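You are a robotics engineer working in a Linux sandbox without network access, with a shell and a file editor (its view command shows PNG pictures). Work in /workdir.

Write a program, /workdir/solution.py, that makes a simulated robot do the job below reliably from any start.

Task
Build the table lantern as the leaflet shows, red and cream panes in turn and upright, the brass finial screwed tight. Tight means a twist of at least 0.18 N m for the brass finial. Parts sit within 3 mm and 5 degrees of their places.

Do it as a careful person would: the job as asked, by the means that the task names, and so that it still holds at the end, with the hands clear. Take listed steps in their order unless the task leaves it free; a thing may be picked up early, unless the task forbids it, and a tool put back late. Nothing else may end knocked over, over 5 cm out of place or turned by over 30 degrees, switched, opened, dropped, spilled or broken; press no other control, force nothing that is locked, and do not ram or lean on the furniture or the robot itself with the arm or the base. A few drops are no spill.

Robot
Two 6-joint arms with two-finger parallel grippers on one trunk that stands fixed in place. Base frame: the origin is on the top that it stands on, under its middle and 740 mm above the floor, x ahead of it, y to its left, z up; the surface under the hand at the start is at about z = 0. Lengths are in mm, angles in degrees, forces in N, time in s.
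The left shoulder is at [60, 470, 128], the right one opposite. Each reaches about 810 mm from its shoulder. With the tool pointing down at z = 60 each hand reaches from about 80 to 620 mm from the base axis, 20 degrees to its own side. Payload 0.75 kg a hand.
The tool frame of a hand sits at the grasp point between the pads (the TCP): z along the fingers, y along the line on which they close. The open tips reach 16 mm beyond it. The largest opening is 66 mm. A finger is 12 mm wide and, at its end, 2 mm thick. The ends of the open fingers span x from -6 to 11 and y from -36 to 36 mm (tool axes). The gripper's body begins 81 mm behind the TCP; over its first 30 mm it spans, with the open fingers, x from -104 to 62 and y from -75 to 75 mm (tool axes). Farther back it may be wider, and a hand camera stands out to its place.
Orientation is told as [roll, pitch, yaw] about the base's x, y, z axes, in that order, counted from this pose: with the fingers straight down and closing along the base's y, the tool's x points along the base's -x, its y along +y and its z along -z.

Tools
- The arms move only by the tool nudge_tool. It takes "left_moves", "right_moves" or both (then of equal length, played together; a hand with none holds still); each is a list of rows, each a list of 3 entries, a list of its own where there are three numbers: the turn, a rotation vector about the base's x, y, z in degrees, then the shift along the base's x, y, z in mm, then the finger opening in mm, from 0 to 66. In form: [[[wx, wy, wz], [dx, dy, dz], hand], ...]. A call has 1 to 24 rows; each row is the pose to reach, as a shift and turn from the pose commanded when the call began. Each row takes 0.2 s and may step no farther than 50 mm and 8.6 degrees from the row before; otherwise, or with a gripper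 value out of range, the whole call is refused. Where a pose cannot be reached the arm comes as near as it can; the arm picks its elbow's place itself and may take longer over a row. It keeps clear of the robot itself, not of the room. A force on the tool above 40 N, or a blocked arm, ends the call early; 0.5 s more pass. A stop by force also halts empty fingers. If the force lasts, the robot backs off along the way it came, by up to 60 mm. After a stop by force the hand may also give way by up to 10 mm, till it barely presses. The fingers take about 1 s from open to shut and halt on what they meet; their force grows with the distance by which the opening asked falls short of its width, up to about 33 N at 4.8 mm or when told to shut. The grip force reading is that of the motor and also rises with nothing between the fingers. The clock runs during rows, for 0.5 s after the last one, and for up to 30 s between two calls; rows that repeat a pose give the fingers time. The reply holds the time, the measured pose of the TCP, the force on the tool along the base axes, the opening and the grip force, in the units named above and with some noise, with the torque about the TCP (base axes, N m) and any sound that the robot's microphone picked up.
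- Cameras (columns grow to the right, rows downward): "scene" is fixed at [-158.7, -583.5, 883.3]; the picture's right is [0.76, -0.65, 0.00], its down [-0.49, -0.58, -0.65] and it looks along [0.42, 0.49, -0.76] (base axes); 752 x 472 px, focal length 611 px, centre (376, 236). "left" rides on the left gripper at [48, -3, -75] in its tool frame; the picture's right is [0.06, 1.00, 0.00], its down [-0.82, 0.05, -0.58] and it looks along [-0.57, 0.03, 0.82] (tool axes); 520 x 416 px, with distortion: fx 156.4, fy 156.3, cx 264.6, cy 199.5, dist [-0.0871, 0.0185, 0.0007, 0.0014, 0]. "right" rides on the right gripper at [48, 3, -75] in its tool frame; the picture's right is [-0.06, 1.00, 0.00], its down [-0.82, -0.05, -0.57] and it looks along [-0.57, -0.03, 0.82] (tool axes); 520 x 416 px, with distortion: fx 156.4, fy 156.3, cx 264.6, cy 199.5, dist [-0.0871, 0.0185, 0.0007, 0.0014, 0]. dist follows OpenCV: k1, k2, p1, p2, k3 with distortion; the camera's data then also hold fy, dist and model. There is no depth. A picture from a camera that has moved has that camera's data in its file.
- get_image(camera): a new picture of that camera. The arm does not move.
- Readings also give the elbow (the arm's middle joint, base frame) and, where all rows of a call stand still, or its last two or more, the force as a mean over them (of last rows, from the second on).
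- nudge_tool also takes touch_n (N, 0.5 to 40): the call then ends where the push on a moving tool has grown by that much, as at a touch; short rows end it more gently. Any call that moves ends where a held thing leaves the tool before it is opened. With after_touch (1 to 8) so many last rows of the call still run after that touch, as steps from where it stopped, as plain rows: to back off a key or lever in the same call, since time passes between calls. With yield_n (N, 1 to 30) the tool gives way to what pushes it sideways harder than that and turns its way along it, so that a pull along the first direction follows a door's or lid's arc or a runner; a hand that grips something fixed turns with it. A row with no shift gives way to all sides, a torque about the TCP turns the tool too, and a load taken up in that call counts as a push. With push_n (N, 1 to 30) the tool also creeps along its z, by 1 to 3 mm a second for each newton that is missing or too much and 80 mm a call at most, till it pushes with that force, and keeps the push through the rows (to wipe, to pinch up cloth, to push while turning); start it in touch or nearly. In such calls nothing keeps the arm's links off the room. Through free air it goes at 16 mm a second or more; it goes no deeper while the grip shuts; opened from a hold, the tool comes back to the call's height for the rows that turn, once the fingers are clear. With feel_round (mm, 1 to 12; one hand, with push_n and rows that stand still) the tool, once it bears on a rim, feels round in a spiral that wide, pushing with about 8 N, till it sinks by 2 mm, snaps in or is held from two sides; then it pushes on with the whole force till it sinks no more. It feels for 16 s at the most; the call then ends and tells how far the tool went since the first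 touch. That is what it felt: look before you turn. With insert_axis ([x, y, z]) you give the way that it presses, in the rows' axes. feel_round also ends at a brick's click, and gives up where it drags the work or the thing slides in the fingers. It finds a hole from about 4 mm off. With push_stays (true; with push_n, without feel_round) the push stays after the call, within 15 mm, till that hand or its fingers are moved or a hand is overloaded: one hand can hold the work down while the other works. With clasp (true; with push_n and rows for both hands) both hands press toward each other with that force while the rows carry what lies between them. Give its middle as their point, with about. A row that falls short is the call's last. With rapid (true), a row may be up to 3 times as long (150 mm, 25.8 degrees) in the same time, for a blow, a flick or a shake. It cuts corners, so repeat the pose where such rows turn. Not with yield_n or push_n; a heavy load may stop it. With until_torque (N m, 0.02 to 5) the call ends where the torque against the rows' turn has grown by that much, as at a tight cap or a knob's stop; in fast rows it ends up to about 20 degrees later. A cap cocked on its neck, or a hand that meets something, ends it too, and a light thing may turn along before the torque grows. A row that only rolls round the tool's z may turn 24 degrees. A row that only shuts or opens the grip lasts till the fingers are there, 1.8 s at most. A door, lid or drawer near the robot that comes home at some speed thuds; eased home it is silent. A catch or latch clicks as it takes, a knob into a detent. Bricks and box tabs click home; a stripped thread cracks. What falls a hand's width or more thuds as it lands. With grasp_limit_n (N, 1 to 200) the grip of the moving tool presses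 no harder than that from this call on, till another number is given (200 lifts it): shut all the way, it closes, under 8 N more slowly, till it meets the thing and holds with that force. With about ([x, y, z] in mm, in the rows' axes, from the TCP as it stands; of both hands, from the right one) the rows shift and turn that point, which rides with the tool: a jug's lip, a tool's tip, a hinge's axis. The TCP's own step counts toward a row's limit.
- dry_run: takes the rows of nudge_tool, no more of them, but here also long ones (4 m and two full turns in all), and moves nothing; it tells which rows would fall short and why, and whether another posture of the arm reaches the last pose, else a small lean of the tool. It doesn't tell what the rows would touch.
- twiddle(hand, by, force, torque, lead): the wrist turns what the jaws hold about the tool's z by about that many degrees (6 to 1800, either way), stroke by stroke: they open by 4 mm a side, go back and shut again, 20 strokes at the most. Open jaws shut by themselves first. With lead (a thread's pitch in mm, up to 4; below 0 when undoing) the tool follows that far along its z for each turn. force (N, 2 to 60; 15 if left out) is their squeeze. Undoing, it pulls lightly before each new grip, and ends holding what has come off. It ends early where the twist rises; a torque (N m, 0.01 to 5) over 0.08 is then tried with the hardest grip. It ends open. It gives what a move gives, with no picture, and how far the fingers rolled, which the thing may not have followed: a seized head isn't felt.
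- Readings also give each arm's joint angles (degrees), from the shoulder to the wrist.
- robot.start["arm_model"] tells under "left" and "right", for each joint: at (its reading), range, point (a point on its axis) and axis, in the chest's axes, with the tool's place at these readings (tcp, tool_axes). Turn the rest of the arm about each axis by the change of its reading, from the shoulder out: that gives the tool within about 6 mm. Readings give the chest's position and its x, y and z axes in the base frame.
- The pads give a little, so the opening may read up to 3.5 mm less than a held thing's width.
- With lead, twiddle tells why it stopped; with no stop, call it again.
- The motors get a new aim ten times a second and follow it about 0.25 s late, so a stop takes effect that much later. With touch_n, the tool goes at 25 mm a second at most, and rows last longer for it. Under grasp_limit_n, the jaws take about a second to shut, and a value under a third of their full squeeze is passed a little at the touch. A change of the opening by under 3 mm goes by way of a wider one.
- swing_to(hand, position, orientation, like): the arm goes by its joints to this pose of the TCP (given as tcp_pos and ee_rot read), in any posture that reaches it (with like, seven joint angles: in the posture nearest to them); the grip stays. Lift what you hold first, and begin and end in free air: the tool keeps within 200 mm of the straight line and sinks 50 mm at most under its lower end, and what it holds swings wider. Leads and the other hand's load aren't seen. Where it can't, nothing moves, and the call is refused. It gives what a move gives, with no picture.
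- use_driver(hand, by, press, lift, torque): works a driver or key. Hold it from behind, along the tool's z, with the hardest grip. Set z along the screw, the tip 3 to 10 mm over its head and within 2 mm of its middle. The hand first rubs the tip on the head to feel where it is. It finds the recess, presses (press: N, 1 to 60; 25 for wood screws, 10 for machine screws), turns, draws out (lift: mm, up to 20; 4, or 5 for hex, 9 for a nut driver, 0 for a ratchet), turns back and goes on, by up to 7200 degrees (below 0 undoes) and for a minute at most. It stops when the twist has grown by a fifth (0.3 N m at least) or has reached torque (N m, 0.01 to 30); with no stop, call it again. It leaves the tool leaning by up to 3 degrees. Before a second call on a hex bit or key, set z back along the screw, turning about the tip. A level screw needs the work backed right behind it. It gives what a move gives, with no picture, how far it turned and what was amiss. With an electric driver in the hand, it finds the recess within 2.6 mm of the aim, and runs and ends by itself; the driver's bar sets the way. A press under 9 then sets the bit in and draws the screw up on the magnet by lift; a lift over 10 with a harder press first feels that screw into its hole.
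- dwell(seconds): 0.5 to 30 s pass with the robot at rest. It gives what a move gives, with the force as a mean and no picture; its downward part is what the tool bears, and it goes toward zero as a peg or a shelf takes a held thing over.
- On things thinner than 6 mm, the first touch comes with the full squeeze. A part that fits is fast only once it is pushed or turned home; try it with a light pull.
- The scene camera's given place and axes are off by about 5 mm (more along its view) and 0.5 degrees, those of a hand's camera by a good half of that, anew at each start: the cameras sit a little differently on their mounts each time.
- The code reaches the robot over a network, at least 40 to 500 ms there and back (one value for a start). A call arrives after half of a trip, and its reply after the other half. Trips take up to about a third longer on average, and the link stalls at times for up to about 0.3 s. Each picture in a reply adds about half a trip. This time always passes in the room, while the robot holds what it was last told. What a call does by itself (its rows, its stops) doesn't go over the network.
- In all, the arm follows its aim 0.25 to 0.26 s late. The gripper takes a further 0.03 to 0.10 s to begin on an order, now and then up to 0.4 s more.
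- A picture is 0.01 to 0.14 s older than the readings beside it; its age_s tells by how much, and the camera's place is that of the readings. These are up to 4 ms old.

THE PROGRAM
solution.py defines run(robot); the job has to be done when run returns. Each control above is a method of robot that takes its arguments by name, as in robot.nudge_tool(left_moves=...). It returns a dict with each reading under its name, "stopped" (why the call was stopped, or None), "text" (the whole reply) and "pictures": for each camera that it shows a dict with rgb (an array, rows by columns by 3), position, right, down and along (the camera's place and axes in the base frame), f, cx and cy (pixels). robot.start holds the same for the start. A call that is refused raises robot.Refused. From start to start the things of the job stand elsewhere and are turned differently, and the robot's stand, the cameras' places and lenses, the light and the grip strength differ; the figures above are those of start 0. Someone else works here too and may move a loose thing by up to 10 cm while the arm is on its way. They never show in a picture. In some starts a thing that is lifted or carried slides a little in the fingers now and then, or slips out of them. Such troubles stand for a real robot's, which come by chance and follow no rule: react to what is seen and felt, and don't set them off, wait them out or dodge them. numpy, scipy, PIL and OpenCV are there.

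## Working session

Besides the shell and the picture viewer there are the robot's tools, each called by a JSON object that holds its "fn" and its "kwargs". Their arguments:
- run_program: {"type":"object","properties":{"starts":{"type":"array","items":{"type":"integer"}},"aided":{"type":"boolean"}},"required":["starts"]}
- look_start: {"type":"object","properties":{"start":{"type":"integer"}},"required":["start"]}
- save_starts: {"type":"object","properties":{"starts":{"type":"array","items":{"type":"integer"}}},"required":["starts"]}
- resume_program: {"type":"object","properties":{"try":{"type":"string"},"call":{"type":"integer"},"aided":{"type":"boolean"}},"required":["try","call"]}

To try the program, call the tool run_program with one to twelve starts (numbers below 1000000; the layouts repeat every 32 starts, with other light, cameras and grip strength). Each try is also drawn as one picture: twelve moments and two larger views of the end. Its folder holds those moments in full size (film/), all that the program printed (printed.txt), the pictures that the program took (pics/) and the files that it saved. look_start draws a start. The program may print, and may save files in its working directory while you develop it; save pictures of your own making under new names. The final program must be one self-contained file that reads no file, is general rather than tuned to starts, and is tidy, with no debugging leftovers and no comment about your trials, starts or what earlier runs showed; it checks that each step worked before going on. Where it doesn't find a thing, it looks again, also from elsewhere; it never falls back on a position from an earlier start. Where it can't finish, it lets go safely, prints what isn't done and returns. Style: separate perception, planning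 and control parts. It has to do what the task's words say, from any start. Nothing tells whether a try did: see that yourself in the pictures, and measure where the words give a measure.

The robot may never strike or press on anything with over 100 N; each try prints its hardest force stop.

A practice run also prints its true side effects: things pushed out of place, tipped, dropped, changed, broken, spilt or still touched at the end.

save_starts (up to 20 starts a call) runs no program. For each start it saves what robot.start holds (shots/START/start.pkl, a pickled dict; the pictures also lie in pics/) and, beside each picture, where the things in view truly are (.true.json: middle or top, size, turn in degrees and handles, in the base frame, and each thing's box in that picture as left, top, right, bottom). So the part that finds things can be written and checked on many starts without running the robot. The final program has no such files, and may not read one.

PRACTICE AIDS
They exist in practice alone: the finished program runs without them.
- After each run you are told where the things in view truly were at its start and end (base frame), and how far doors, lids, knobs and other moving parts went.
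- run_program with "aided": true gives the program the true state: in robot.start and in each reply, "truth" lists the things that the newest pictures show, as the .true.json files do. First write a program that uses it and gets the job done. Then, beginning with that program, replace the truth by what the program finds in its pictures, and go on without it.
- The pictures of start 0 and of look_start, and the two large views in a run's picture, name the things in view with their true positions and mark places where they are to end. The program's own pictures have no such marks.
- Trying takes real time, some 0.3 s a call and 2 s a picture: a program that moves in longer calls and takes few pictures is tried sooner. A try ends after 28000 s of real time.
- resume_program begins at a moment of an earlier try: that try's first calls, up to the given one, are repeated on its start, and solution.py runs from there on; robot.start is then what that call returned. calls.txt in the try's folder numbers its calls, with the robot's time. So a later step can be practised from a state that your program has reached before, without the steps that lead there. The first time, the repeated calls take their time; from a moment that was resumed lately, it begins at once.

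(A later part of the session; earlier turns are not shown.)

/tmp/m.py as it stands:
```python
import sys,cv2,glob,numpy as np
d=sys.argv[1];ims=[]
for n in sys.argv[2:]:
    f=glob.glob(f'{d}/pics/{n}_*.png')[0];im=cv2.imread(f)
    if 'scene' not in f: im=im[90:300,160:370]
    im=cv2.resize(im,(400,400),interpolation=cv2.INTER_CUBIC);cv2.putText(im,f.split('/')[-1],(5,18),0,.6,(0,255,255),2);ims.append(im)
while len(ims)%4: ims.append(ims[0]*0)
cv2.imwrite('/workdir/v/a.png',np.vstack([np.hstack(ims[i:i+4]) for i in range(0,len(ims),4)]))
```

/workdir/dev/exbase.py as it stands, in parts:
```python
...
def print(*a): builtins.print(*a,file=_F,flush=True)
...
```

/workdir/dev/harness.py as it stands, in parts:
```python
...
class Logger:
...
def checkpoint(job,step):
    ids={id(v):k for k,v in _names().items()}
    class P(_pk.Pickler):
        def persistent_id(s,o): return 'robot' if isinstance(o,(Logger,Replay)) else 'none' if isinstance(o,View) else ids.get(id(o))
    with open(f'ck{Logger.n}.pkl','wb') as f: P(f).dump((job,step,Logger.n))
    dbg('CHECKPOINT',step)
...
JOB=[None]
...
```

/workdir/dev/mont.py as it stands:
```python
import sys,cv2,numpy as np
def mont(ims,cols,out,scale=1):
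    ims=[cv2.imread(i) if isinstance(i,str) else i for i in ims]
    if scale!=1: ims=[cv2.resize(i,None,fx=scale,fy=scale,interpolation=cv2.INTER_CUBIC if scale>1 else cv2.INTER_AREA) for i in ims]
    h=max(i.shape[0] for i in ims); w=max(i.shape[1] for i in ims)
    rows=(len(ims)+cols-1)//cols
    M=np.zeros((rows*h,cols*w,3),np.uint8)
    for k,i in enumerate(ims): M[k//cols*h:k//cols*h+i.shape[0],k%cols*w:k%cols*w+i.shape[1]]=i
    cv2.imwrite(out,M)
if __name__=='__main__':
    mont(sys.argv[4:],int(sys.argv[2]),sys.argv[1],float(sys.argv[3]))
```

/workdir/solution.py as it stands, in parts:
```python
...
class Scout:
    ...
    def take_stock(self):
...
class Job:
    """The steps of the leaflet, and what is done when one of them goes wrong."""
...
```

View /workdir/runs/030_start182/film.png

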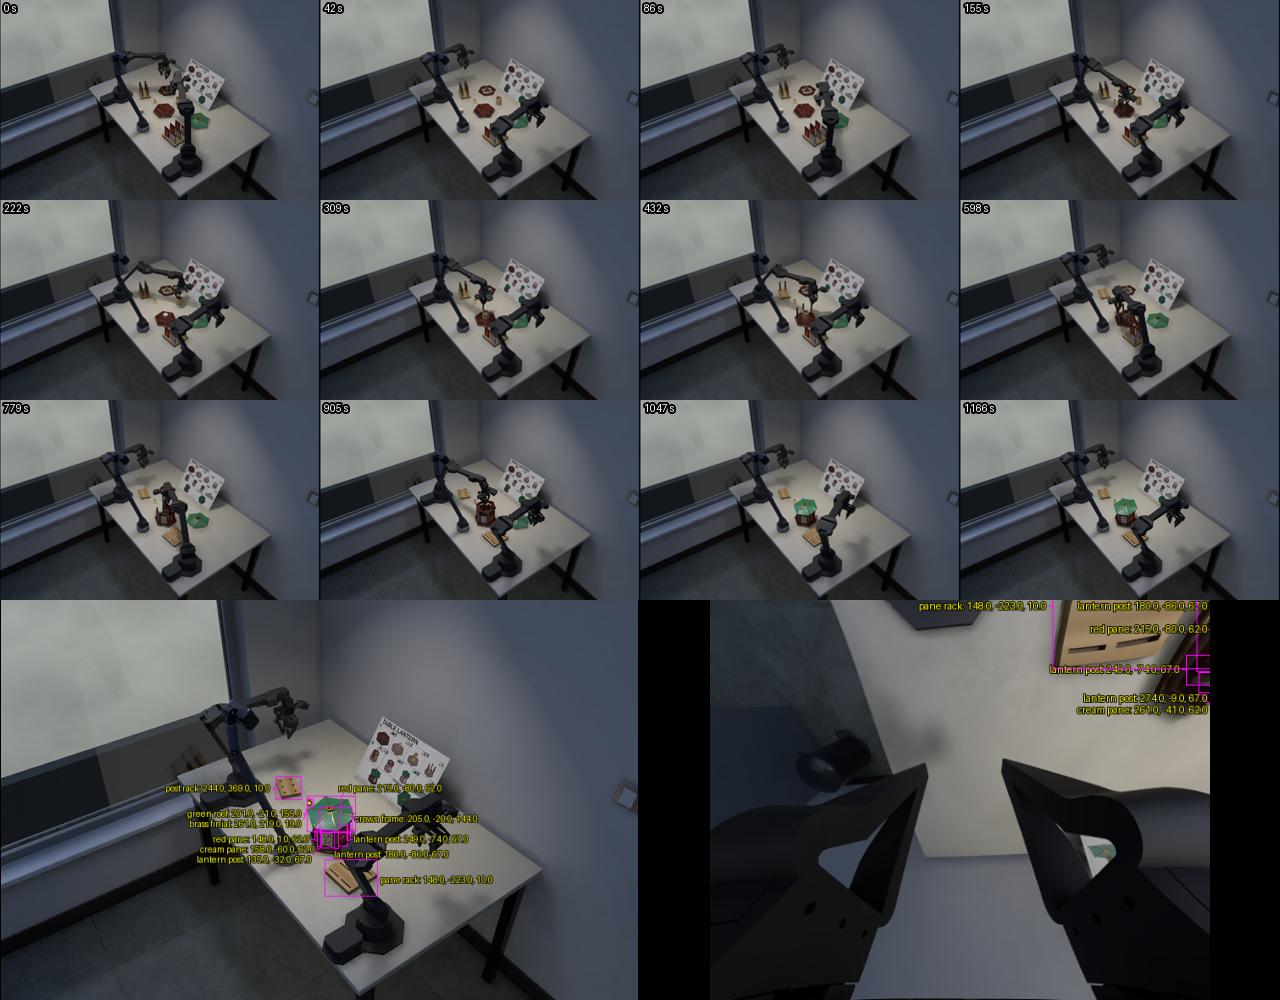

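```bash
cd /workdir; awk '$2>880' runs/030_start182/calls.txt | awk '{printf "%s:%s:%s ", $1,$2,substr($4,1,1)}' | fold -w 220; echo; ls runs/030_start182/pics | grep png | tail -50 | tr '\n' ' ' | fold -w 220; cat dev/harness.py dev/main.py
```

```text
480:880.1:n 481:883.1:n 482:883.3:g 483:883.8:g 484:887.2:n 485:890.2:n 486:890.4:g 487:893.7:n 488:893.8:g 489:895.2:n 490:897.7:n 491:897.8:g 492:901.4:n 493:904.6:n 494:904.8:g 495:905.2:g 496:908.4:n 497:908.5:g 498:
910.7:n 499:912.5:n 500:914.4:n 501:916.2:n 502:918.3:n 503:918.4:g 504:920.5:n 505:922.6:n 506:922.7:g 507:925.1:n 508:925.2:g 509:926.3:n 510:927.4:n 511:930.0:n 512:930.2:g 513:934.2:n 514:937.2:n 515:940.3:n 516:943.
2:n 517:943.3:g 518:943.8:g 519:946.8:n 520:949.6:n 521:949.7:g 522:952.6:n 523:952.7:g 524:954.8:n 525:956.1:n 526:958.9:n 527:959.0:g 528:962.7:n 529:964.8:n 530:965.6:n 531:967.5:n 532:970.1:n 533:971.1:s 534:971.2:g 
535:975.0:n 536:978.1:n 537:983.0:n 538:983.2:g 539:986.4:n 540:986.5:g 541:988.7:n 542:990.5:n 543:992.4:n 544:993.6:n 545:996.1:n 546:996.2:g 547:999.5:n 548:1002.4:n 549:1002.5:g 550:1006.0:n 551:1008.8:n 552:1008.9:g
 553:1011.1:n 554:1013.2:n 555:1014.0:n 556:1015.4:n 557:1018.0:n 558:1018.1:g 559:1023.0:n 560:1023.2:g 561:1026.2:n 562:1029.0:n 563:1033.9:n 564:1034.0:g 565:1038.0:n 566:1038.1:g 567:1041.4:n 568:1041.6:g 569:1047.0:
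n 570:1049.8:n 571:1052.7:n 572:1055.6:n 573:1055.7:g 574:1058.9:n 575:1059.0:g 576:1062.3:n 577:1062.5:g 578:1065.7:n 579:1065.8:g 580:1069.8:n 581:1070.0:g 582:1072.7:n 583:1072.8:g 584:1076.6:n 585:1080.0:n 586:1080.2
:g 587:1083.1:n 588:1083.3:g 589:1087.3:n 590:1087.5:g 591:1090.6:n 592:1090.7:g 593:1094.1:n 594:1094.2:g 595:1097.3:n 596:1097.5:g 597:1104.0:n 598:1106.9:n 599:1110.0:n 600:1112.8:n 601:1113.0:g 602:1116.5:n 603:1116.
6:g 604:1120.2:n 605:1120.3:g 606:1123.5:n 607:1123.6:g 608:1127.5:n 609:1127.7:g 610:1130.6:n 611:1130.7:g 612:1134.3:n 613:1137.8:n 614:1137.9:g 615:1140.8:n 616:1141.0:g 617:1144.9:n 618:1145.0:g 619:1148.2:n 620:1148
.3:g 621:1151.9:n 622:1152.0:g 623:1155.8:n 624:1155.9:g 625:1163.4:n 626:1166.2:n 
536_left.png 538_left.png 541_left.png 544_left.png 545_scene.png 547_left.png 553_left.png 556_left.png 558_left.png 562_left.png 567_right.png 568_scene.png 571_right.png 573_right.png 577_right.png 584_right.png 588_l
eft.png 590_left.png 597_left.png 600_left.png 603_left.png 609_left.png 611_left.png 615_right.png 617_right.png 619_right.png 625_left.png 627_left.png 629_left.png 631_left.png 633_left.png 635_left.png 638_right.png 
640_right.png 642_right.png 644_right.png 646_right.png 648_right.png 654_left.png 656_left.png 658_left.png 660_left.png 662_left.png 664_left.png 667_right.png 669_right.png 671_right.png 673_right.png 675_right.png 67
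7_right.png import pickle as _pk, time as _t, builtins as _b, traceback as _tb, os as _os
np.set_printoptions(precision=2,suppress=True,linewidth=200)
class Logger:
    n=0;out=None
    def __init__(s,robot):
        s.r=robot;s.start=robot.start;s.Refused=robot.Refused;s.f=open('log.pkl','wb');Logger.out=open('out.txt','w');s.put('start',{},robot.start);s.t=0;Logger.me=s
    def put(s,name,k,r):
        r=dict(r);r['pictures']={c:{a:b for a,b in p.items() if a!='rgb'} for c,p in (r.get('pictures') or {}).items()}
        _pk.dump((name,k,r),s.f);s.f.flush()
    def __getattr__(s,name):
        def f(**k):
            r=getattr(s.r,name)(**k);Logger.n+=1;Logger.last=r;s.put(name,k,r);s.t=r.get('time_s',s.t)
            if r.get('stopped'): dbg('STOPPED',r['stopped'])
            for l in r['text'].split('\n'):
                if any(w in l.lower() for w in('sound','heard','microphone','short','reach')) : dbg('TEXT',l[:250])
            return r
        return f
def dbg(*a):
    a=[round(float(x),2) if isinstance(x,(float,np.floating)) else x for x in a]
    _b.print(f'#{Logger.n} t{getattr(getattr(Logger,"me",None),"t",0):.0f}',*a,file=Logger.out,flush=True)
class Replay:
    class Refused(Exception): pass
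    class End(BaseException): pass
    def __init__(s,run,stop=1e9):
        s.d=f'/workdir/runs/{run}';s.L=[];s.stop=stop;s.t=0;Logger.me=s;Logger.n=0
        with open(s.d+'/log.pkl','rb') as f:
            while True:
                try: s.L.append(_pk.load(f))
                except EOFError: break
        fs=sorted({int(f.split('_')[0]) for f in _os.listdir(s.d+'/pics') if f.endswith('.png')});s.no=dict(zip([i for i,l in enumerate(s.L) if l[2]['pictures']],fs))
        s.start=s.get(0)
    def get(s,i):
        r=dict(s.L[i][2]);r['pictures']={c:{**p,'rgb':cv2.imread(f'{s.d}/pics/{s.no[i]:03d}_{c}.png')[...,::-1]} for c,p in r['pictures'].items()};return r
    def __getattr__(s,name):
        def f(**k):
            Logger.n+=1
            if Logger.n>=len(s.L) or Logger.n>s.stop or s.L[Logger.n][0]!=name: raise Replay.End(Logger.n,name)
            r=s.get(Logger.n);s.t=r.get('time_s',s.t);return r
        return f
KEPT=[]
def keep(view,fit):
    if Logger.out is not None and isinstance(Logger.me,Logger):
        with open('fits.pkl','ab') as f: _pk.dump((Logger.n,fit.edges.pixels.astype('f4'),fit.support.astype('f4')),f)
def fill(bench,lay,finial,base=None):
    T=lambda n:[level((*t['centre'][:2],t['foot_top_z'][0]),t['yaw']) for t in lay['things'] if n in t['name']]
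    B=bench.things;B.append(Thing(BASE,level((*lay['base'],0),30) if base is None else base))
    for k,n in((CANDLE,'candle'),(SHADE,'shade'),(CROWN,'crown'),(ROOF,'roof')): B.append(Thing(k,T(n)[0]))
    B.append(Thing(FINIAL,level((*finial,0))))
    for rk,k,n in((POST_RACK,POST,'post'),(PANE_RACK,PANE,'pane')):
        P=T(n);l=carry(inverse(P[0]),[p[:3,3] for p in P]);r=Thing(rk,upright(P[0]@level((l.min(0)+l.max(0))/2)));B.append(r)
        for s in rk.seats:
            t=Thing(k,s,r);B.append(t)
            if k is PANE: t.colour='red' if min(norm((t.frame-p)[:2,3]) for p in T('red'))<9 else 'cream'
    bench.leaflet=np.array([max(t.frame[0,3] for t in B)+70,80,0])
def _names(): return {k:v for k,v in globals().items() if isinstance(v,(Kind,type)) and not k.startswith('_')}
def checkpoint(job,step):
    ids={id(v):k for k,v in _names().items()}
    class P(_pk.Pickler):
        def persistent_id(s,o): return 'robot' if isinstance(o,(Logger,Replay)) else 'none' if isinstance(o,View) else ids.get(id(o))
    with open(f'ck{Logger.n}.pkl','wb') as f: P(f).dump((job,step,Logger.n))
    dbg('CHECKPOINT',step)
def restore(path,robot):
    class U(_pk.Unpickler):
        def persistent_load(s,k): return robot if k=='robot' else None if k=='none' else _names()[k]
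    job,step,Logger.n=U(open(path,'rb')).load();job.bench.__dict__={**Bench([a.chain.shoulder for a in job.arms]).__dict__,**job.bench.__dict__};return job,step
JOB=[None]
def note_view(view):
    view.n=Logger.n
    if isinstance(Logger.me,Logger):
        with open('views.pkl','ab') as f: _pk.dump((Logger.n,view.pose,np.packbits(view.clear),[(t.kind.name,t.frame,getattr(t.holder,'hand',None)) for t in JOB[0].bench.things]),f)
def truth(thing):
    c=carry(thing.frame,thing.kind.height/2*Z);T=[t for t in Logger.last.get('truth') or [] if thing.kind.name in t['name']]
    if T: t=min(T,key=lambda t:norm(t['centre']-c));dbg('  TRUE',t['centre'],t['foot_top_z'],'tilt',t['tilt'],'yaw',t['yaw'],'mine',c,yaw_of(thing.frame))
def note_survey(shots):
    if isinstance(Logger.me,Logger): _pk.dump([(v.n,a.hand,q) for v,a,q in shots],open('survey.pkl' if not _os.path.exists('survey.pkl') else f'survey{Logger.n}.pkl','wb'))
_run=run
def run(robot):
    robot=Logger(robot)
    if 'arm_model' not in robot.start or robot.start['time_s']>1:
        job,step=restore(open('/workdir/dev/resume.txt').read().strip(),robot)
        Scout.take_stock=lambda s:None
        if step: Job._set_out=lambda s:None
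        Job.__init__=lambda s,r:s.__dict__.update(job.__dict__)
    try: _run(robot)
    except Exception as e: dbg(_tb.format_exc());print('CRASH',repr(e))
    import resource;dbg('MEM',resource.getrusage(0).ru_maxrss//1024,'CPU',_t.process_time())
```

```bash
cd /workdir; sed -i 's/im\[90:300,160:370\]/im[20:340,105:425]/' /tmp/m.py; python /tmp/m.py runs/030_start182 567 571 573 577 584 588 590 597 600 603 609 611
```

```text
(no output)
```

View /workdir/v/a.png

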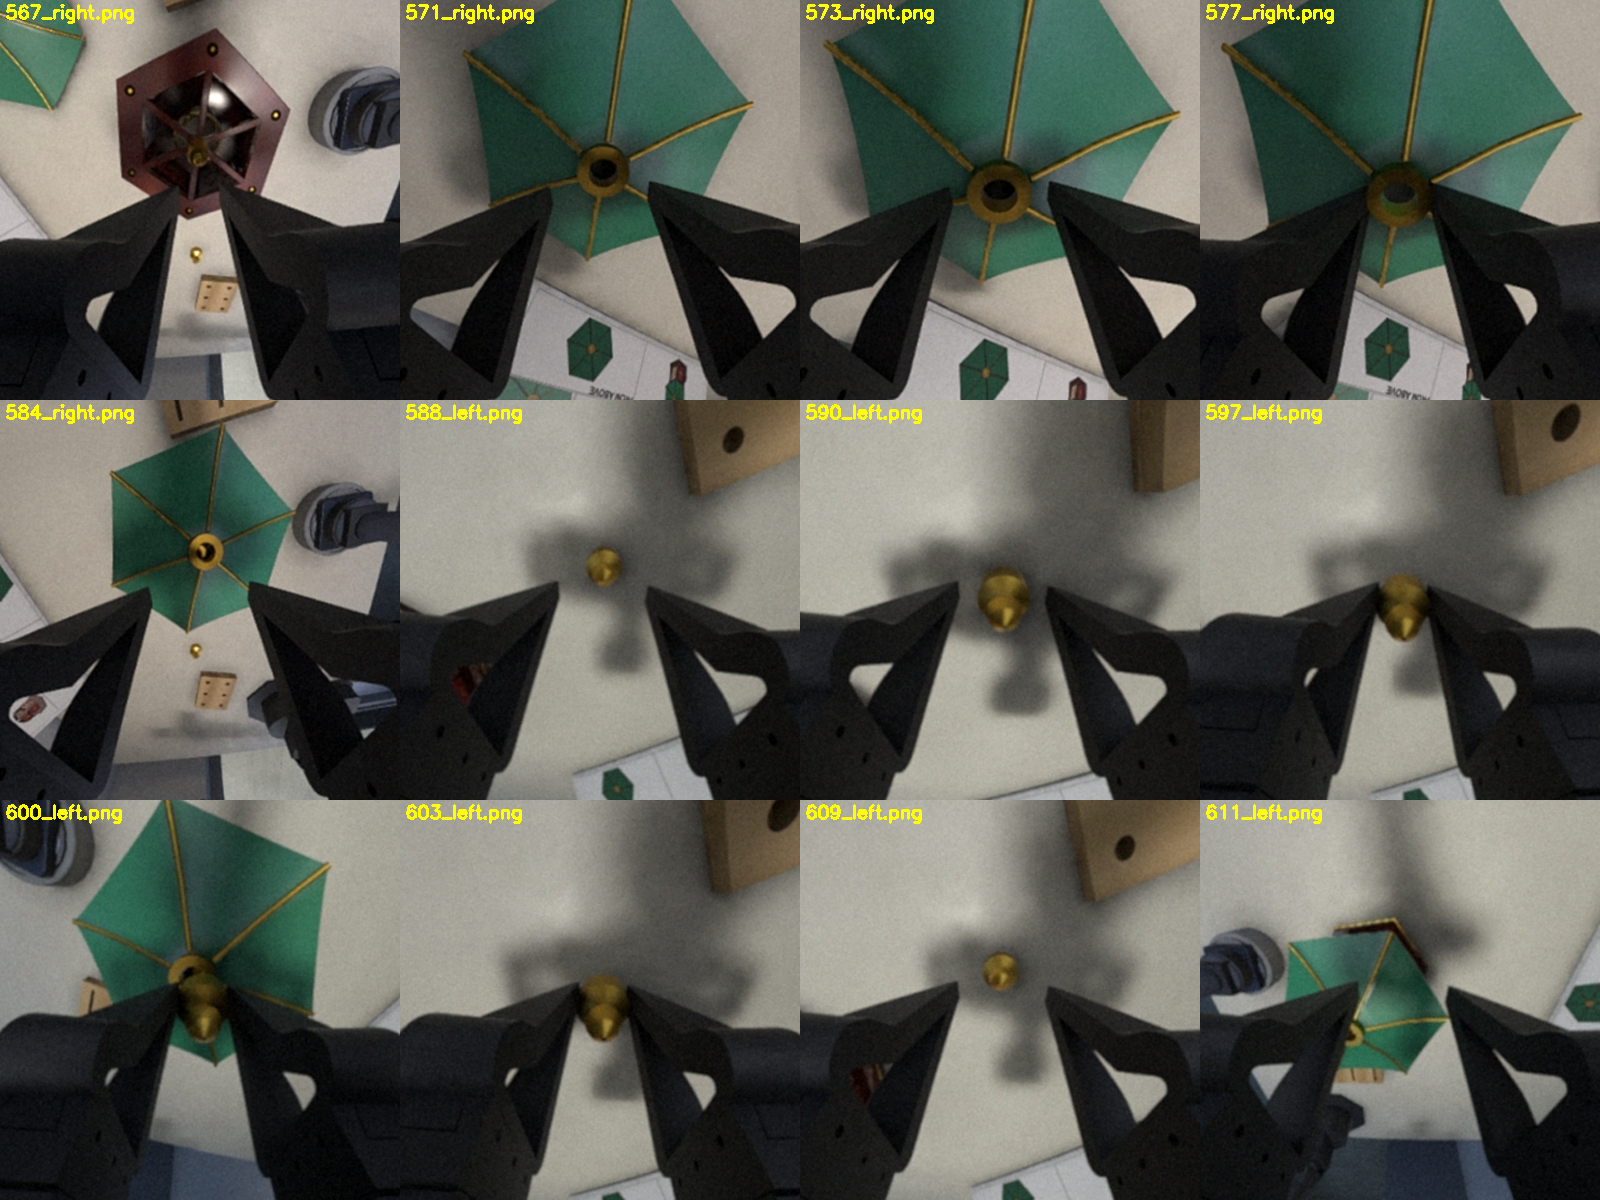

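```bash
cd /workdir; cat src/60_arm.py | sed -n 1,174p; cat src/75_scout.py
```

```text
# ======================================================================================
# Control: one arm
# ======================================================================================

class Halted(Trouble):
    """A move has ended early."""


class Arm:
    """Moves a hand to true poses. The joints are soft: each command allows for their sag and their friction."""

    SHOULDER = 1
    SOFTNESS = np.array([0.04, 0.038, 0.018, 0.05, 0.05, 0.0])  # Degrees for 1 N on a lever of 1 mm a degree.
    UNBORNE_WEIGHT = 4.2  # What the motors leave of the arm's own weight, in N at the gripper.
    FRICTION = np.array([0.14, 0.13, 0.12, 0.14, 0.24, 0.18])  # How far a joint trails, in degrees, without sag.
    CREEP = np.array([0.27, 0.03, 0.17, 0.31, 0.33, 0.25])  # The share of a smaller drive that a joint creeps by.

    def __init__(self, robot, hand):
        self.robot, self.hand = robot, hand
        self.chain = Chain(robot.start, hand)
        self.side = 1 if hand == "left" else -1
        self._read(robot.start)
        self.aim, self.aim_known, self.opening, self.cargo = self.reading, False, WIDE_OPEN, None
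        view = View(robot.start["pictures"][hand])
        self.rigging, self.rigging_steps = inverse(self.reading) @ view.pose, []
        self.calibration = Calibration(self.chain, view, self.rigging, self.width)

    @property
    def tool(self):
        return self.calibration.tool(self.joints)

    frame = tool

    @property
    def pivot(self):
        """The point of the tool that is steered: the foot of what it carries, or else the grasp point."""
        return self.cargo.seat[:3, 3] if self.cargo else np.zeros(3)

    @property
    def twist(self):
        """The torque against a clockwise turn of the tool, in N m."""
        return -float(self.reading[:3, 2] @ self.reply[self.hand + "_ft_torque"])

    def _read(self, reply):
        roll, pitch, yaw = reply[self.hand + "_ee_rot"]
        turned = pose(turn=pitch * Y) @ pose(turn=roll * X) @ FINGERS_DOWN
        self.reading = level(reply[self.hand + "_tcp_pos"], yaw) @ turned
        self.joints = self.chain.solve(self.reading)
        self.width, self.reply = reply[self.hand + "_width"], reply

    def _command(self, control, aim, **arguments):
        """Calls a control of the robot that leaves this pose commanded."""
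        try:
            reply = control(**arguments)
        except self.robot.Refused as refusal:
            raise Trouble(f"a move of the {self.hand} arm was refused: {refusal}") from refusal
        self._read(reply)
        self.aim = aim
        if reply["stopped"] or "out of reach" in reply["text"]:
            self.aim, self.aim_known = self.chain.forward(self._balance(self.joints)[0]), False
            raise Halted(f"the {self.hand} arm stopped short: {reply['stopped'] or 'out of reach'}")

    def reset_aim(self):
        """Rows count from the commanded pose, which no reading tells; a short swing in free air sets it."""
        aim = raised(self.reading, 10)
        self._command(self.robot.swing_to, aim, hand=self.hand, position=aim[:3, 3].tolist(),
                      orientation=self.reply[self.hand + "_ee_rot"], like=self.reply[self.hand + "_joint angles"])
        self.aim_known = True

    def look(self):
        view = View(self.robot.get_image(camera=self.hand)["pictures"][self.hand])
        self.rigging_steps.append(step_between(self.rigging, inverse(self.reading) @ view.pose))
        self.joints = self.chain.solve(view.pose @ inverse(nudged(self.rigging, np.median(self.rigging_steps, 0))))
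        self.calibration.mask_fingers(view, self.width)
        view.pose = self.calibration.camera(self.joints)
        note_view(view)  #DBG
        return view

    def _nudge(self, steps, **options):
        rows = [[step[:3].tolist(), step[3:].tolist(), float(self.opening)] for step in steps]
        self._command(self.robot.nudge_tool, nudged(self.aim, steps[-1]), **{self.hand + "_moves": rows}, **options)

    def _send(self, commands):
        """Plays joint commands as rows."""
        poses = [self.aim]
        for command in commands:
            start, step = poses[-1], step_between(poses[-1], self.chain.forward(command))
            count = int(max(norm(step[:3]) / 8.4, norm(step[3:]) / 48)) + 1
            poses += [nudged(start, step * (k + 1) / count) for k in range(count)]
        for chunk in np.array_split(poses[1:], (len(poses) + 19) // 21):
            self._nudge([step_between(self.aim, target) for target in chunk])

    def _balance(self, joints):
        """The command under which the joints rest at these angles, and how much more it takes to move them."""
        sag = -self.UNBORNE_WEIGHT * self.SOFTNESS * self.chain.slopes(joints, -100 * Z)[5]
        load = self.cargo.kind.weight if self.cargo else 0
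        burden = -load * self.SOFTNESS * self.chain.slopes(joints, 20 * Z)[5] if load else 0
        return joints - sag - burden, self.FRICTION + 0.76 * np.abs(sag + 0.2 * burden)

    def _route(self, targets, pace):
        """Joint angles row by row, with the tool going straight from pose to pose and slowing at each."""
        route, here = [self.joints], self.tool
        for index, target in enumerate(within_reach(self, target) for target in targets):
            length = way_length(self, here, target)
            if length < 1.5 and index + 1 < len(targets):
                continue
            rows = int(length / pace) + 1
            shares = np.arange(1, rows + 1) / rows
            if length / rows > 5:
                shares = np.r_[shares[:-1], 1 - np.array([0.45, 0.15, 0]) / rows]
            route += [self.calibration.joints(tool) for tool in way(self, here, target, shares)]
            here = target
        return route

    def move(self, *targets, pace=30.0):
        """Goes through the poses, at pace mm a row."""
        route = self._route(targets, pace)
        lead, commands = np.zeros(6), []
        for before, joints in zip(route, route[1:]):
            lead = np.clip(lead + (joints - before) / 0.15, -1, 1)
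            rest, friction = self._balance(joints)
            commands.append(rest + lead * friction)
        self._send([*commands, commands[-1], commands[-1], rest])

    def _inch(self, step):
        """Turns the joints by a small step; the smallest are crept, with a drive below the friction."""
        rest, friction = self._balance(self.joints)
        drive = np.sign(step) * np.minimum(np.abs(step) / self.CREEP, np.abs(step) + friction)
        self._send([rest + share * drive for share in (0.7, 1, 1, 1, 1)] + [rest + step])

    def settle(self, target, tolerance, hover=0.0):
        """Brings the pivot to its place, or so far above it that the shoulder alone can dip it there."""
        goal = self.calibration.joints(target)
        slopes = self.chain.slopes(goal, self.pivot)
        rise = slopes[5, self.SHOULDER]
        goal[self.SHOULDER] += hover / rise
        across = slopes - np.outer(slopes[:, self.SHOULDER] / rise, slopes[5])
        for _ in range(7):
            step = goal - self.joints
            error, height = across @ step, slopes[5] @ step
            dbg('  settle', error[:5], height)  #DBG
            if norm(error[:3]) < 0.3 + tolerance / 2 and norm(error[3:]) < 3:
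                if norm(error[3:]) < tolerance and abs(height) < 1.3:
                    return
                step[:5] = np.linalg.solve(across.T @ across + np.eye(6), across.T @ error)[:5]
                step[self.SHOULDER] = (height - slopes[5] @ step) / rise * (abs(height) > 1.0)
            self._inch(step)

    def dip(self, depth, keep_pressing=False):
        """Lowers the pivot with the shoulder alone, while friction holds the other joints still."""
        rest, friction = self._balance(self.joints)
        step = -depth / self.chain.slopes(self.joints, self.pivot)[5, self.SHOULDER] * np.eye(6)[self.SHOULDER]
        commands = [rest + np.sign(step) * friction + share * step for share in (0.25, 0.5, 0.75, 1, 1, 1)]
        self._send(commands[:4] if keep_pressing else [*commands, rest + step])

    def relax(self):
        """Stops pushing against whatever the hand touches."""
        self._send([self._balance(self.joints)[0]])

    def roll(self, angle, rows, point=(0, 0, 0), **options):
        """Turns the tool about its z axis through a point of its own, clockwise as seen from the wrist."""
        axes, turns = self.aim[:3, :3], np.linspace(0, angle * Z, rows + 1)[1:]
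        self._nudge([np.r_[axes @ turn, axes @ (point - rotation(turn) @ point)] for turn in turns], **options)

    def room_to_roll(self):
        """How far the tool can roll clockwise, and (below zero) the other way."""
        return self.joints[5] - self.chain.limits[5] - (10, -10)

    def grip(self, opening):
        self.opening = opening
        self._nudge([np.zeros(6)])

    def holds(self, kind):
        return max(kind.grip_width - 6, 2) < self.width and "left the tool" not in self.reply["text"]
# ======================================================================================
# Control: looking round
# ======================================================================================

STATIONS = ((250, 50), (400, 130), (270, 240), (110, 200), (290, 430), (400, 380))  # For the left hand.
TOURS = ((250, 90), (225, 40), (270, 0))  # Height of the hand, and how far it is turned inward.


class Scout:
    """Finds the things with the hands' cameras."""

    def __init__(self, hands):
        self.hands, self.arms, self.bench = hands, hands.arms, hands.bench

    def _tour(self, height, turn, near=None):
        """Views from all stations, or from the four nearest to a point."""
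        stops = [(arm, np.array([x, arm.side * y, height])) for arm in self.arms for x, y in STATIONS[::arm.side]]
        if near is not None:
            farthest = sorted(norm(place - near) for _, place in stops)[3]
            stops = [(arm, place) for arm, place in stops if norm(place - near) <= farthest]
        shots = []
        for arm, place in stops:
            self.hands.travel(arm, pointing(place, -turn * arm.side))
            shots.append((arm.look(), arm, arm.joints))
        note_survey(shots)  #DBG
        return shots

    def _calibrate(self, arm, frame):
        """Corrects an arm's readings from three close views of the base; gives the base's frame, if seen."""
        facing, seen = heading(frame[:3, 3] - arm.chain.shoulder), 0
        for turn, height, tilt in ((0, 150, 10), (-70, 145, 0), (70, 145, 0)):
            place = frame[:3, 3] + polar(15, facing + turn, height) - polar(15, facing)
            self.hands.travel(arm, pointing(place, facing + turn, tilt))
            view = arm.look()
            fit = seek(view, [(BASE.shape, np.eye(4))], [frame @ level(yaw=yaw) for yaw in (0, -7, 7)],
                       1.3 * ROUGH_SPREAD, 35)
            dbg('cal', fit.quality, fit.frame[:3, 3]); keep(view, fit)  #DBG
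            if fit.quality > 0.45:
                sighting, seen = inverse(view.pose) @ fit.frame, seen + 1
                arm.calibration.learn(arm.joints, sighting, fit.covariance)
                frame = upright(arm.calibration.camera(arm.joints) @ sighting)
        return frame if seen >= 2 else None

    def _find_base(self, top):
        """Enters the base, and turns the arms' waists so that both arms agree on where it is."""
        base = Thing(BASE, np.eye(4))
        frame, frames = find(top, self.bench, base, rough=True), {}
        for arm in (self.arms[1], *self.arms):  # If the arms disagree much, the base may have been moved meanwhile.
            frame = frames[arm.hand] = None if frame is None else self._calibrate(arm, frame)
            if frame is None:
                return
            if len(frames) == 2 and norm((frames["left"] - frames["right"])[:3, 3]) < 12:
                break
        swings = np.radians([arm.side * np.cross(Z, frame[:3, 3] - arm.chain.shoulder) for arm in self.arms])
        turns = np.linalg.solve(swings @ swings.T + 3 * np.eye(2), swings @ (frames["left"] - frames["right"])[:3, 3])
        dbg('waists', turns)  #DBG
        for arm, turn in zip(self.arms, turns):
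            arm.calibration.errors[0] += turn
        base.seat = level(-turns[0] * swings[0]) @ frames["left"]
        self.bench.things.append(base)

    def _enter(self, top, kind):
        """Enters a thing, with the parts that stand in it, if the views show it."""
        known, thing = self.bench.things, Thing(kind, np.eye(4))
        members = [Thing(POST if kind is POST_RACK else PANE, seat, thing) for seat in kind.seats]
        self.bench.things = [*known, thing, *members]
        thing.seat = find(top, self.bench, thing)
        if thing.seat is None or kind is PANE_RACK and not tell_colours(top.views, self.bench, members):
            self.bench.things = known

    def take_stock(self):
        for tour in TOURS:
            shots = self._tour(*tour)
            views = [view for view, _, _ in shots]
            if not self.bench.one(BASE):
                self._find_base(TopView(views))
            if self.bench.one(BASE):
                for view, arm, joints in shots:
                    view.pose = arm.calibration.camera(joints)
                top = TopView(views)
                self.bench.leaflet = top.leaflet()
                for kind in LOOKS:
                    if not self.bench.one(kind):
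                        self._enter(top, kind)
            lacking = [kind.name for kind in LOOKS if not self.bench.one(kind)]
            if not lacking:
                return
        raise Lost("not found on the table: " + ", ".join(lacking))

    def find_again(self, thing):
        """Looks for a thing that stands somewhere else now: first round its last place, then everywhere."""
        for tour, near in [(TOURS[0], thing.frame[:3, 3]), *((tour, None) for tour in TOURS[1:])]:
            frame = find(TopView([view for view, _, _ in self._tour(*tour, near)]), self.bench, thing)
            if frame is not None:
                turn = wrap(yaw_of(frame) - yaw_of(thing.frame), thing.kind.period)
                thing.seat = level(frame[:3, 3], yaw_of(thing.frame) + turn)
                dbg('FOUND AGAIN', thing.kind.name, frame[:2, 3])  #DBG
                return
        raise Lost(f"the {thing.kind.name} does not stand anywhere on the table")
```

```bash
cd /workdir; ls runs/030_start207/pics | grep png | tr '\n' ' ' | fold -w 220; echo; cat src/48_find.py | sed -n 1,104p; cat dev/tfind.py; tail -8 dev/lib.py
```

```text
000_left.png 000_right.png 000_scene.png 011_left.png 013_left.png 016_left.png 018_left.png 021_left.png 023_left.png 028_right.png 030_right.png 033_right.png 035_right.png 038_right.png 040_right.png 043_right.png 045
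_right.png 050_right.png 057_left.png 059_left.png 063_left.png 070_right.png 073_right.png 077_right.png 084_left.png 086_left.png 088_left.png 091_left.png 093_left.png 095_left.png 099_right.png 101_right.png 104_righ
t.png 106_right.png 108_right.png 111_right.png 117_left.png 119_left.png 121_left.png 124_left.png 126_left.png 128_left.png 132_right.png 134_right.png 136_right.png 138_right.png 141_right.png 143_right.png 
# ======================================================================================
# Perception: finding things anywhere on the table
# ======================================================================================

# At what height each kind shows best from above, and its tint: weights of lightness, redness and yellowness.
LOOKS = {BASE: (16, (0, 4, -3)), ROOF: (16, (0, -4, 0)), CROWN: (16, (0, 8, -4)), PANE_RACK: (16, (0, 2, 5)),
         POST_RACK: (16, (0, 2, 5)), FINIAL: (16, (0, 0, 1.6)), SHADE: (66, (-0.3, 0, 3)), CANDLE: (38, (2.5, 0, 5))}
SURVEY_SPREAD = np.array([0.5, 0.5, 5, 8, 8, 1.5])
ROUGH_SPREAD = np.array([4, 4, 5, 15, 15, 10])
FOUND = 0.38  # The least mean quality, over several views, that counts as finding a thing.


class TopView:
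    """The table from above, put together from views; it is sharp for whatever is at a chosen height."""

    CELL = 3.0

    def __init__(self, views):
        self.views, self.layers = views, {}
        axes = np.arange(-170, 720, self.CELL), np.arange(-600, 690, self.CELL), [0]
        self.grid = np.stack(np.meshgrid(*axes), -1)[:, :, 0].astype(np.float32)

    def tints(self, height):
        """Lightness, redness and yellowness against the table, dark where no view reaches."""
        if height not in self.layers:
            total, weights = 0, 1e-4
            for view in self.views:
                rays = self.grid + height * Z - view.pose[:3, 3]
                pixels, distance = view.project(rays @ view.pose[:3, :3]), norm(rays, axis=2)
                margin = np.minimum(cv2.distanceTransform(view.clear.astype(np.uint8), cv2.DIST_L2, 3) / 25, 1)
                weight = (view.colours(pixels, margin) * rays[..., 2] ** 2 * view.focal[0] / distance ** 3) ** 2
                colours = view.colours(pixels)
                near = colours[weight > 0.1 * weight.max()][::7]
                table = np.median(near[near.sum(1) >= np.median(near.sum(1))], 0)
                total, weights = total + colours / table * weight[..., None], weights + weight[..., None]
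            mixing = [[1 / 3, 1, 0], [1 / 3, -1, 1], [1 / 3, 0, -1]]
            self.layers[height] = (np.log(total / weights + 0.03) @ mixing).astype(np.float32)
        return self.layers[height]

    def _ring_mean(self, image, inner, outer):
        steps = np.arange(-(outer // self.CELL), outer // self.CELL + 1) * self.CELL
        distance = np.hypot(*np.meshgrid(steps, steps))
        kernel = (distance >= inner) & (distance <= outer)
        return cv2.filter2D(image, -1, kernel / kernel.sum())

    def spots(self, kind, foot, free, count):
        """The free cells where a patch of the kind's size and tint stands out most, with its foot at this height."""
        height, tint = foot + LOOKS[kind][0], LOOKS[kind][1]
        image = np.clip(self.tints(height) @ tint, -2 if tint[0] > 0 else 0, 1)
        around, square = (self._ring_mean(image ** n, kind.radius + 3, kind.radius + 13) for n in (1, 2))
        score = self._ring_mean(image, 0, 0.85 * kind.radius) - around - np.sqrt(np.abs(square - around ** 2)) / 2
        on_table = self._ring_mean(self.tints(height)[..., 0], kind.radius + 3, kind.radius + 23) > -0.9
        score[~(free & on_table)] = -1
        for _ in range(count):
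            best = np.unravel_index(score.argmax(), score.shape)
            if score[best] > 0.08:
                yield float(score[best]), self.grid[best].astype(float)
            score[norm(self.grid - self.grid[best], axis=2) < max(0.8 * kind.radius, 25)] = -1

    def leaflet(self):
        """The middle of the leaflet's foot: a long edge across the table, behind which it is bluer."""
        lightness, _, yellowness = np.moveaxis(self.tints(3), 2, 0)
        paper = np.clip(-yellowness / 0.08, 0, 1) * (np.abs(lightness) < 0.5)
        steps = cv2.filter2D(paper, -1, np.repeat([[-1.0, 1.0]], 8, 1))
        edge = cv2.blur(steps, (1, int(420 / self.CELL))) * (self.grid[..., 0] > 300)
        dbg('leaflet', edge.max())  #DBG
        return self.grid[np.unravel_index(edge.argmax(), edge.shape)].astype(float)


def best_views(views, group, frame, screens, count=3):
    """The views that show most of a group, and from nearest."""
    def worth(view):
        back = inverse(view.pose)
        ray = view.pose[:3, 3] - frame[:3, 3]
        return len(Edges(view, placed(group, back @ frame), placed(screens, back))) * ray[2] / norm(ray) ** 2

    return sorted(views, key=worth, reverse=True)[:count]


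def examine(views, kind, group, point, screens, rough):
    """Tries a group, turned any way, near a point; gives its mean quality over the best views, and its frame."""
    views = best_views(views, group, level(point), screens)
    spread, span = (ROUGH_SPREAD, 25) if rough else (SURVEY_SPREAD, 4 + int(kind.radius / 10))
    guesses = [level(point, yaw) for yaw in np.arange(0, 1 if kind.period == ROUND else kind.period, 7.5)]
    fits = [seek(view, group, guesses, spin_free(kind, spread), span, screens) for view in views]
    frame = upright(max(fits, key=lambda fit: fit.total).frame)
    agreeing = [fit.quality for fit in fits if norm((fit.frame - frame)[:2, 3]) < (60 if rough else 14)
                and abs(wrap(yaw_of(fit.frame) - yaw_of(frame), kind.period)) < 15]
    dbg('  examine', kind.name, point[:2], np.array([fit.quality for fit in fits]), len(agreeing), frame[:2, 3], yaw_of(frame))  #DBG
    return sum(sorted(agreeing)[-2:]) / 2, frame


def find(top, bench, thing, rough=False):
    """Where a thing, with all that sits in it, stands on the table; None if the views don't show it."""
    members = bench.held_by(thing)
    free = bench.gaps(top.grid, thing) > 0.5 * thing.kind.radius
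    group, screens = bench.group(thing), [*bench.bodies(thing, *members), *bench.fixtures]
    found, roofed = [], any(member.kind is ROOF for member in members)
    kind, foot = (ROOF, SEATS[ROOF][0][2, 3]) if roofed else (thing.kind, 0)
    for score, point in top.spots(kind, foot, free, 16 if kind in SMALL else 5):
        if not found or score > 0.6 * found[0][1]:
            quality, frame = examine(top.views, thing.kind, group, point, screens, rough)
            dbg('  spot', score, quality)  #DBG
            if quality > FOUND:
from lib import *
import lib
V_='-v' in sys.argv
def d(*a):
    if V_: print(*[round(float(x),2) if isinstance(x,(float,np.floating)) else x for x in a])
    elif a[0]=='  spot': print(f'({a[1]:.2f} q{a[2]:.2f})'.replace('0.','.'),end='')
lib.dbg=d
for run in [a for a in sys.argv[1:] if a[0]!='-']:
    t0=time.time();job,V,sc=survey(run,False);b=Bench([a.chain.shoulder for a in job.arms]);print(run,end=' ');f=find(TopView(V),b,Thing(BASE,np.eye(4)),True);print(None if f is None else (f-job.bench.one(BASE).frame)[:2,3].round(),end=' ')
    job,V,sc=survey(run);top=TopView(V);b.things.append(job.bench.one(BASE));b.leaflet=top.leaflet();print('leaf',b.leaflet[:2],end=' ')
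    for k in list(LOOKS)[1:]:
        t=Thing(k,np.eye(4));b.things+=[t]+[Thing(POST if k is POST_RACK else PANE,s,t) for s in k.seats]
        print('|',k.name[:2],end='');f=find(top,b,t);o=job.bench.one(k).frame
        if f is None: print('NONE',end='');t.seat=o
        else: t.seat=f;print(round(norm((f-o)[:2,3])),'' if k.period==ROUND else round(wrap(yaw_of(f)-yaw_of(o),k.period)),end='')
    print(np.array([pane_redness(V,b,p) for p in b.all(PANE)],float),f'{time.time()-t0:.0f}s')
    B=job.bench;base=B.one(BASE)
    for t,(name,f,hand) in zip(B.things,things):
        if t.kind in(BASE,POST_RACK,PANE_RACK): t.holder,t.seat=None,f
    for t,(name,f,hand) in zip(B.things,things):
        h=job.arms[hand=='right'] if hand else None if t is base else base if norm((f-base.frame)[:2,3])<80 and f[2,3]>5 else t.holder if t.kind in SLIM else None
        t.holder,t.seat=h,(inverse(h.frame)@f if h else f)
        if hand: h.cargo=t
    return job,view,R.L[n][2].get('truth')
```

```bash
cd /workdir; cat > /tmp/m3.py <<'E'
import sys,cv2,glob,numpy as np
d=sys.argv[1];ims=[]
for n in sys.argv[2:]:
    f=glob.glob(f'{d}/pics/{n}*.png')[0];im=cv2.imread(f)
    im=cv2.resize(im,(520,416),interpolation=cv2.INTER_CUBIC);cv2.putText(im,f.split('/')[-1],(5,18),0,.6,(0,255,255),2);ims.append(im)
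while len(ims)%3: ims.append(ims[0]*0)
cv2.imwrite('/workdir/v/a.png',np.vstack([np.hstack(ims[i:i+3]) for i in range(0,len(ims),3)]))
E
python /tmp/m3.py runs/030_start207 000_s 033 035 104 106 136
```

```text
(no output)
```

View /workdir/v/a.png

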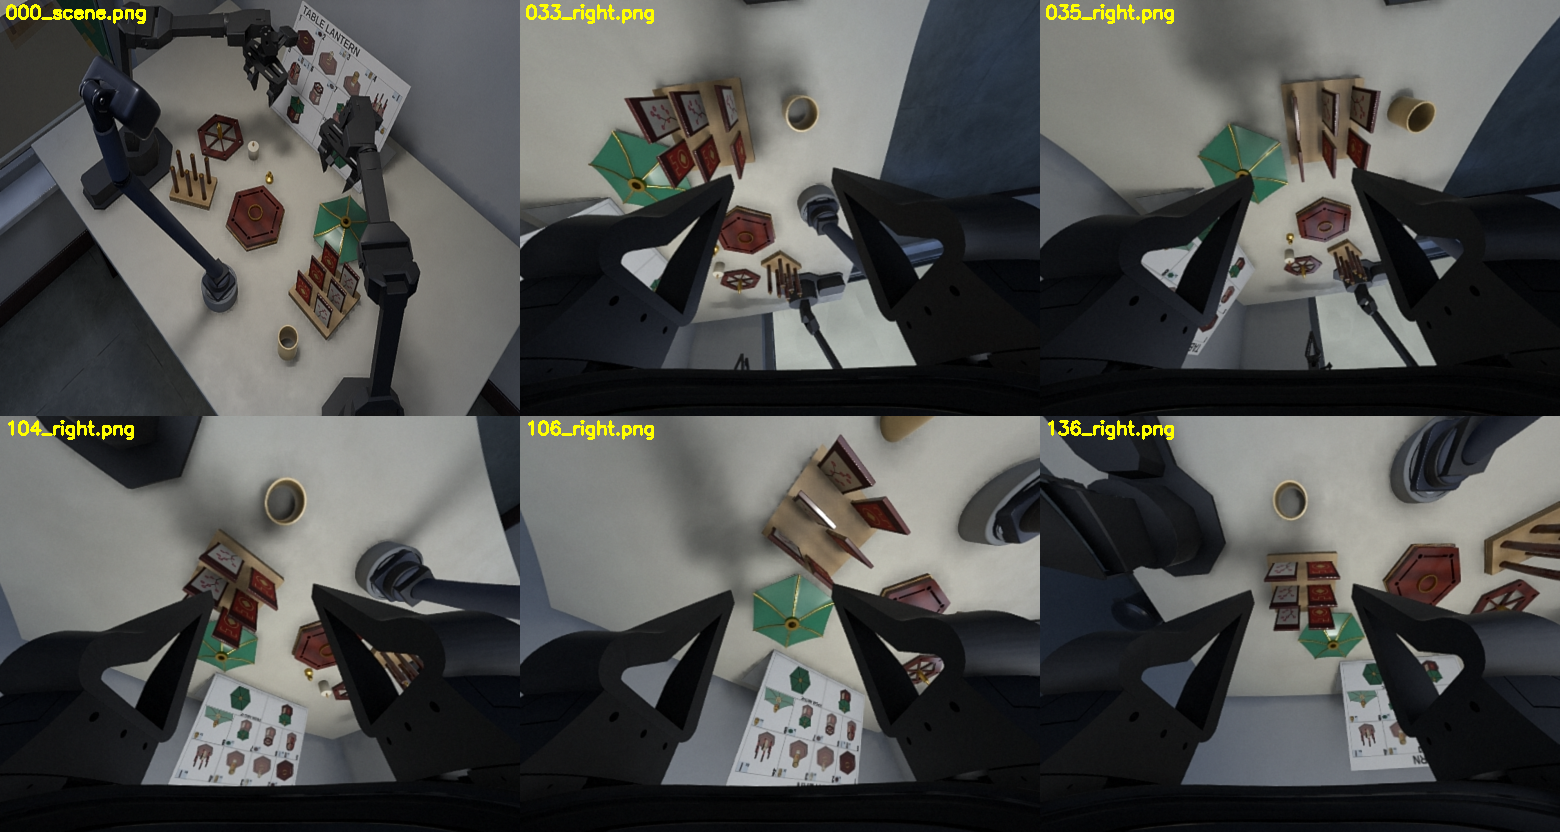

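```bash
cd /workdir; cp solution.py dev/clean_030.py; cat dev/build.py; grep -n "checkpoint" src/*.py; cat > dev/surveyonly.py <<'E'
def run(robot):
    robot=Logger(robot);job=Job(robot);JOB[0]=job
    try: job.scout.take_stock()
    except (Lost,Trouble) as e: print('FAILED',e)
    checkpoint(job,0)
E
python dev/build.py dev/harness.py dev/surveyonly.py
```

```text
"""build.py [extra files]: solution.py = src + extras; without extras, the #DBG lines are stripped"""
import sys,glob
t='\n\n\n'.join(open(f).read().strip('\n') for f in sorted(glob.glob('/workdir/src/*.py'))+sys.argv[1:])+'\n'
if len(sys.argv)==1:
    t=''.join(l for l in t.splitlines(True) if '#DBG' not in l)
    for i,l in enumerate(t.splitlines()):
        if len(l)>120: print('long',i+1,l)
compile(t,'solution.py','exec');open('/workdir/solution.py','w').write(t);print(len(t.splitlines()),'lines')
src/80_job.py:68:            checkpoint(self, ORDER.index(kind) + 1)  #DBG
src/80_job.py:136:        checkpoint(self, 0)  #DBG
src/80_job.py:141:        checkpoint(self, 99)  #DBG
2114 lines
```

{"fn": "run_program", "kwargs": {"starts": [207], "aided": true}}

```text
start 207: the program ran to its end; ended at 270 s after 109 calls; force stops 0; side effects: none; picture: runs/031_start207/film.png
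truly, at the start (base frame, mm): battery candle middle [337.0, 218.0, 28.0], turned 153.0 degrees; amber shade middle [42.0, -223.0, 33.0], turned -41.0 degrees; lantern post middle [77.0, 292.0, 63.0], turned 122.0 degrees; red pane middle [151.0, -176.0, 58.0], turned -91.0 degrees; lantern post middle [101.0, 253.0, 63.0], turned 122.0 degrees; cream pane middle [150.0, -246.0, 58.0], turned -91.0 degrees; lantern post middle [125.0, 215.0, 63.0], turned 122.0 degrees; red pane middle [203.0, -178.0, 58.0], turned -91.0 degrees; lantern post middle [119.0, 318.0, 63.0], turned 122.0 degrees; cream pane middle [202.0, -248.0, 58.0], turned -91.0 degrees; lantern post middle [143.0, 280.0, 63.0], turned 122.0 degrees; red pane middle [255.0, -179.0, 58.0], turned -91.0 degrees; lantern post middle [167.0, 242.0, 63.0], turned 122.0 degrees; cream pane middle [254.0, -249.0, 58.0], turned -91.0 degrees; crown frame middle [297.0, 340.0, 29.0], turned -179.0 degrees; green roof middle [375.0, -140.0, 21.0], turned -90.0 degrees
truly, at the end (base frame, mm): battery candle middle [337.0, 218.0, 28.0], turned 153.0 degrees; amber shade middle [42.0, -223.0, 33.0], turned -41.0 degrees; lantern post middle [77.0, 292.0, 63.0], turned 122.0 degrees; red pane middle [151.0, -176.0, 58.0], turned -91.0 degrees; lantern post middle [101.0, 253.0, 63.0], turned 122.0 degrees; cream pane middle [150.0, -246.0, 58.0], turned -91.0 degrees; lantern post middle [125.0, 215.0, 63.0], turned 122.0 degrees; red pane middle [203.0, -178.0, 58.0], turned -91.0 degrees; lantern post middle [119.0, 318.0, 63.0], turned 122.0 degrees; cream pane middle [202.0, -248.0, 58.0], turned -91.0 degrees; lantern post middle [143.0, 280.0, 63.0], turned 122.0 degrees; red pane middle [255.0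, -179.0, 58.0], turned -91.0 degrees; lantern post middle [167.0, 242.0, 63.0], turned 122.0 degrees; cream pane middle [254.0, -249.0, 58.0], turned -91.0 degrees; crown frame middle [297.0, 340.0, 29.0], turned -179.0 degrees; green roof middle [375.0, -140.0, 21.0], turned -90.0 degrees
FAILED not found on the table: shade
```

```bash
cd /workdir; grep -A1 "examine shade" runs/031_start207/out.txt | grep -v "^--" | paste - - | cut -c1-170 | awk '{$1=$1};1' | head -50; sed -n 104,110p src/48_find.py; grep -A4 "^def shade_shape\|^def candle_shape" src/25_parts.py
```

```text
#54 t136 examine shade [ 49. -216.] [0.6 0.56 0.76] 1 [ 60.11 -225.58] 0.0 #54 t136 spot 0.47 0.38
#54 t136 examine shade [-62. 354.] [0.36 0.19 0.34] 1 [-71.13 395.65] 0.0 #54 t136 spot 0.16 0.18
#54 t136 examine shade [ 55. 597.] [0.28 0.05 0.47] 1 [ 62.89 682.64] -0.0 #54 t136 spot 0.16 0.24
#54 t136 examine shade [ 34. -195.] [0.6 0.56 0.75] 1 [ 59.91 -225.95] 0.0 #54 t136 spot 0.14 0.38
#54 t136 examine shade [ 52. 627.] [0.43 0.46 0.4 ] 1 [ 17. 723.31] -0.0 #54 t136 spot 0.09 0.21
#54 t136 examine shade [-89. 111.] [0.12 0.08 0.36] 1 [-61.38 84.04] 0.0 #54 t136 spot 0.08 0.18
#82 t206 examine shade [ 46. -213.] [0.72 0.63 0.65] 1 [ 60.28 -221.77] -0.0 #82 t206 spot 0.43 0.32
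#82 t206 examine shade [580. 684.] [0.09 0.07 0.16] 1 [531.66 580.25] 0.0 #82 t206 spot 0.14 0.08
#82 t206 examine shade [172. 162.] [0.23 0.17 0.07] 3 [182.1 155.08] -0.0 #82 t206 spot 0.13 0.2
#82 t206 examine shade [307. 105.] [0.18 0.18 0.26] 1 [282.77 116.05] 0.0 #82 t206 spot 0.1 0.13
#82 t206 examine shade [145. 348.] [0.24 0.07 0.02] 2 [142.13 333.88] 0.0 #82 t206 spot 0.08 0.13
#82 t206 examine shade [370. -27.] [0.35 0.1 0.09] 1 [382.95 -53.44] -0.0 #82 t206 spot 0.08 0.18
#109 t270 examine shade [ 511. -600.] [0.21 0.18 0.23] 1 [ 489. -607.98] 0.0 #109 t270 spot 0.63 0.11
#109 t270 examine shade [ 46. -216.] [0.7 0.7 0.01] 2 [ 45.74 -214.2 ] -0.0 #109 t270 spot 0.36 0.36
#109 t270 examine shade [484. 12.] [0.34 0.33 0.15] 1 [487.15 21.59] 0.0 #109 t270 spot 0.1 0.17
            if quality > FOUND:
                found.append((quality + score / 4, score, frame))
    return max(found, key=lambda entry: entry[0])[2] if found else None


def pane_redness(views, bench, pane):
    """How red the faces of a pane look, over all the views that show them."""
def candle_shape():
    shape = Shape().circle(38 * Z, 18, 30).circle(0 * Z, 18, 24).flank((18, 0), (18, 38), 8).drum(18, 0, 38)
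    return shape.flank((2, 39), (3.8, 44), 2).circle(44 * Z, 3.8, 10).flank((3.8, 44), (0.3, 56), 4).drum(1, 38, 56)


def shade_shape():
    shape = Shape().circle(66 * Z, 26, 36).circle(66 * Z, 23.5, 30).circle(0 * Z, 26, 24)
    return shape.flank((26, 0), (26, 66), 10).drum(26, 0, 66)
```

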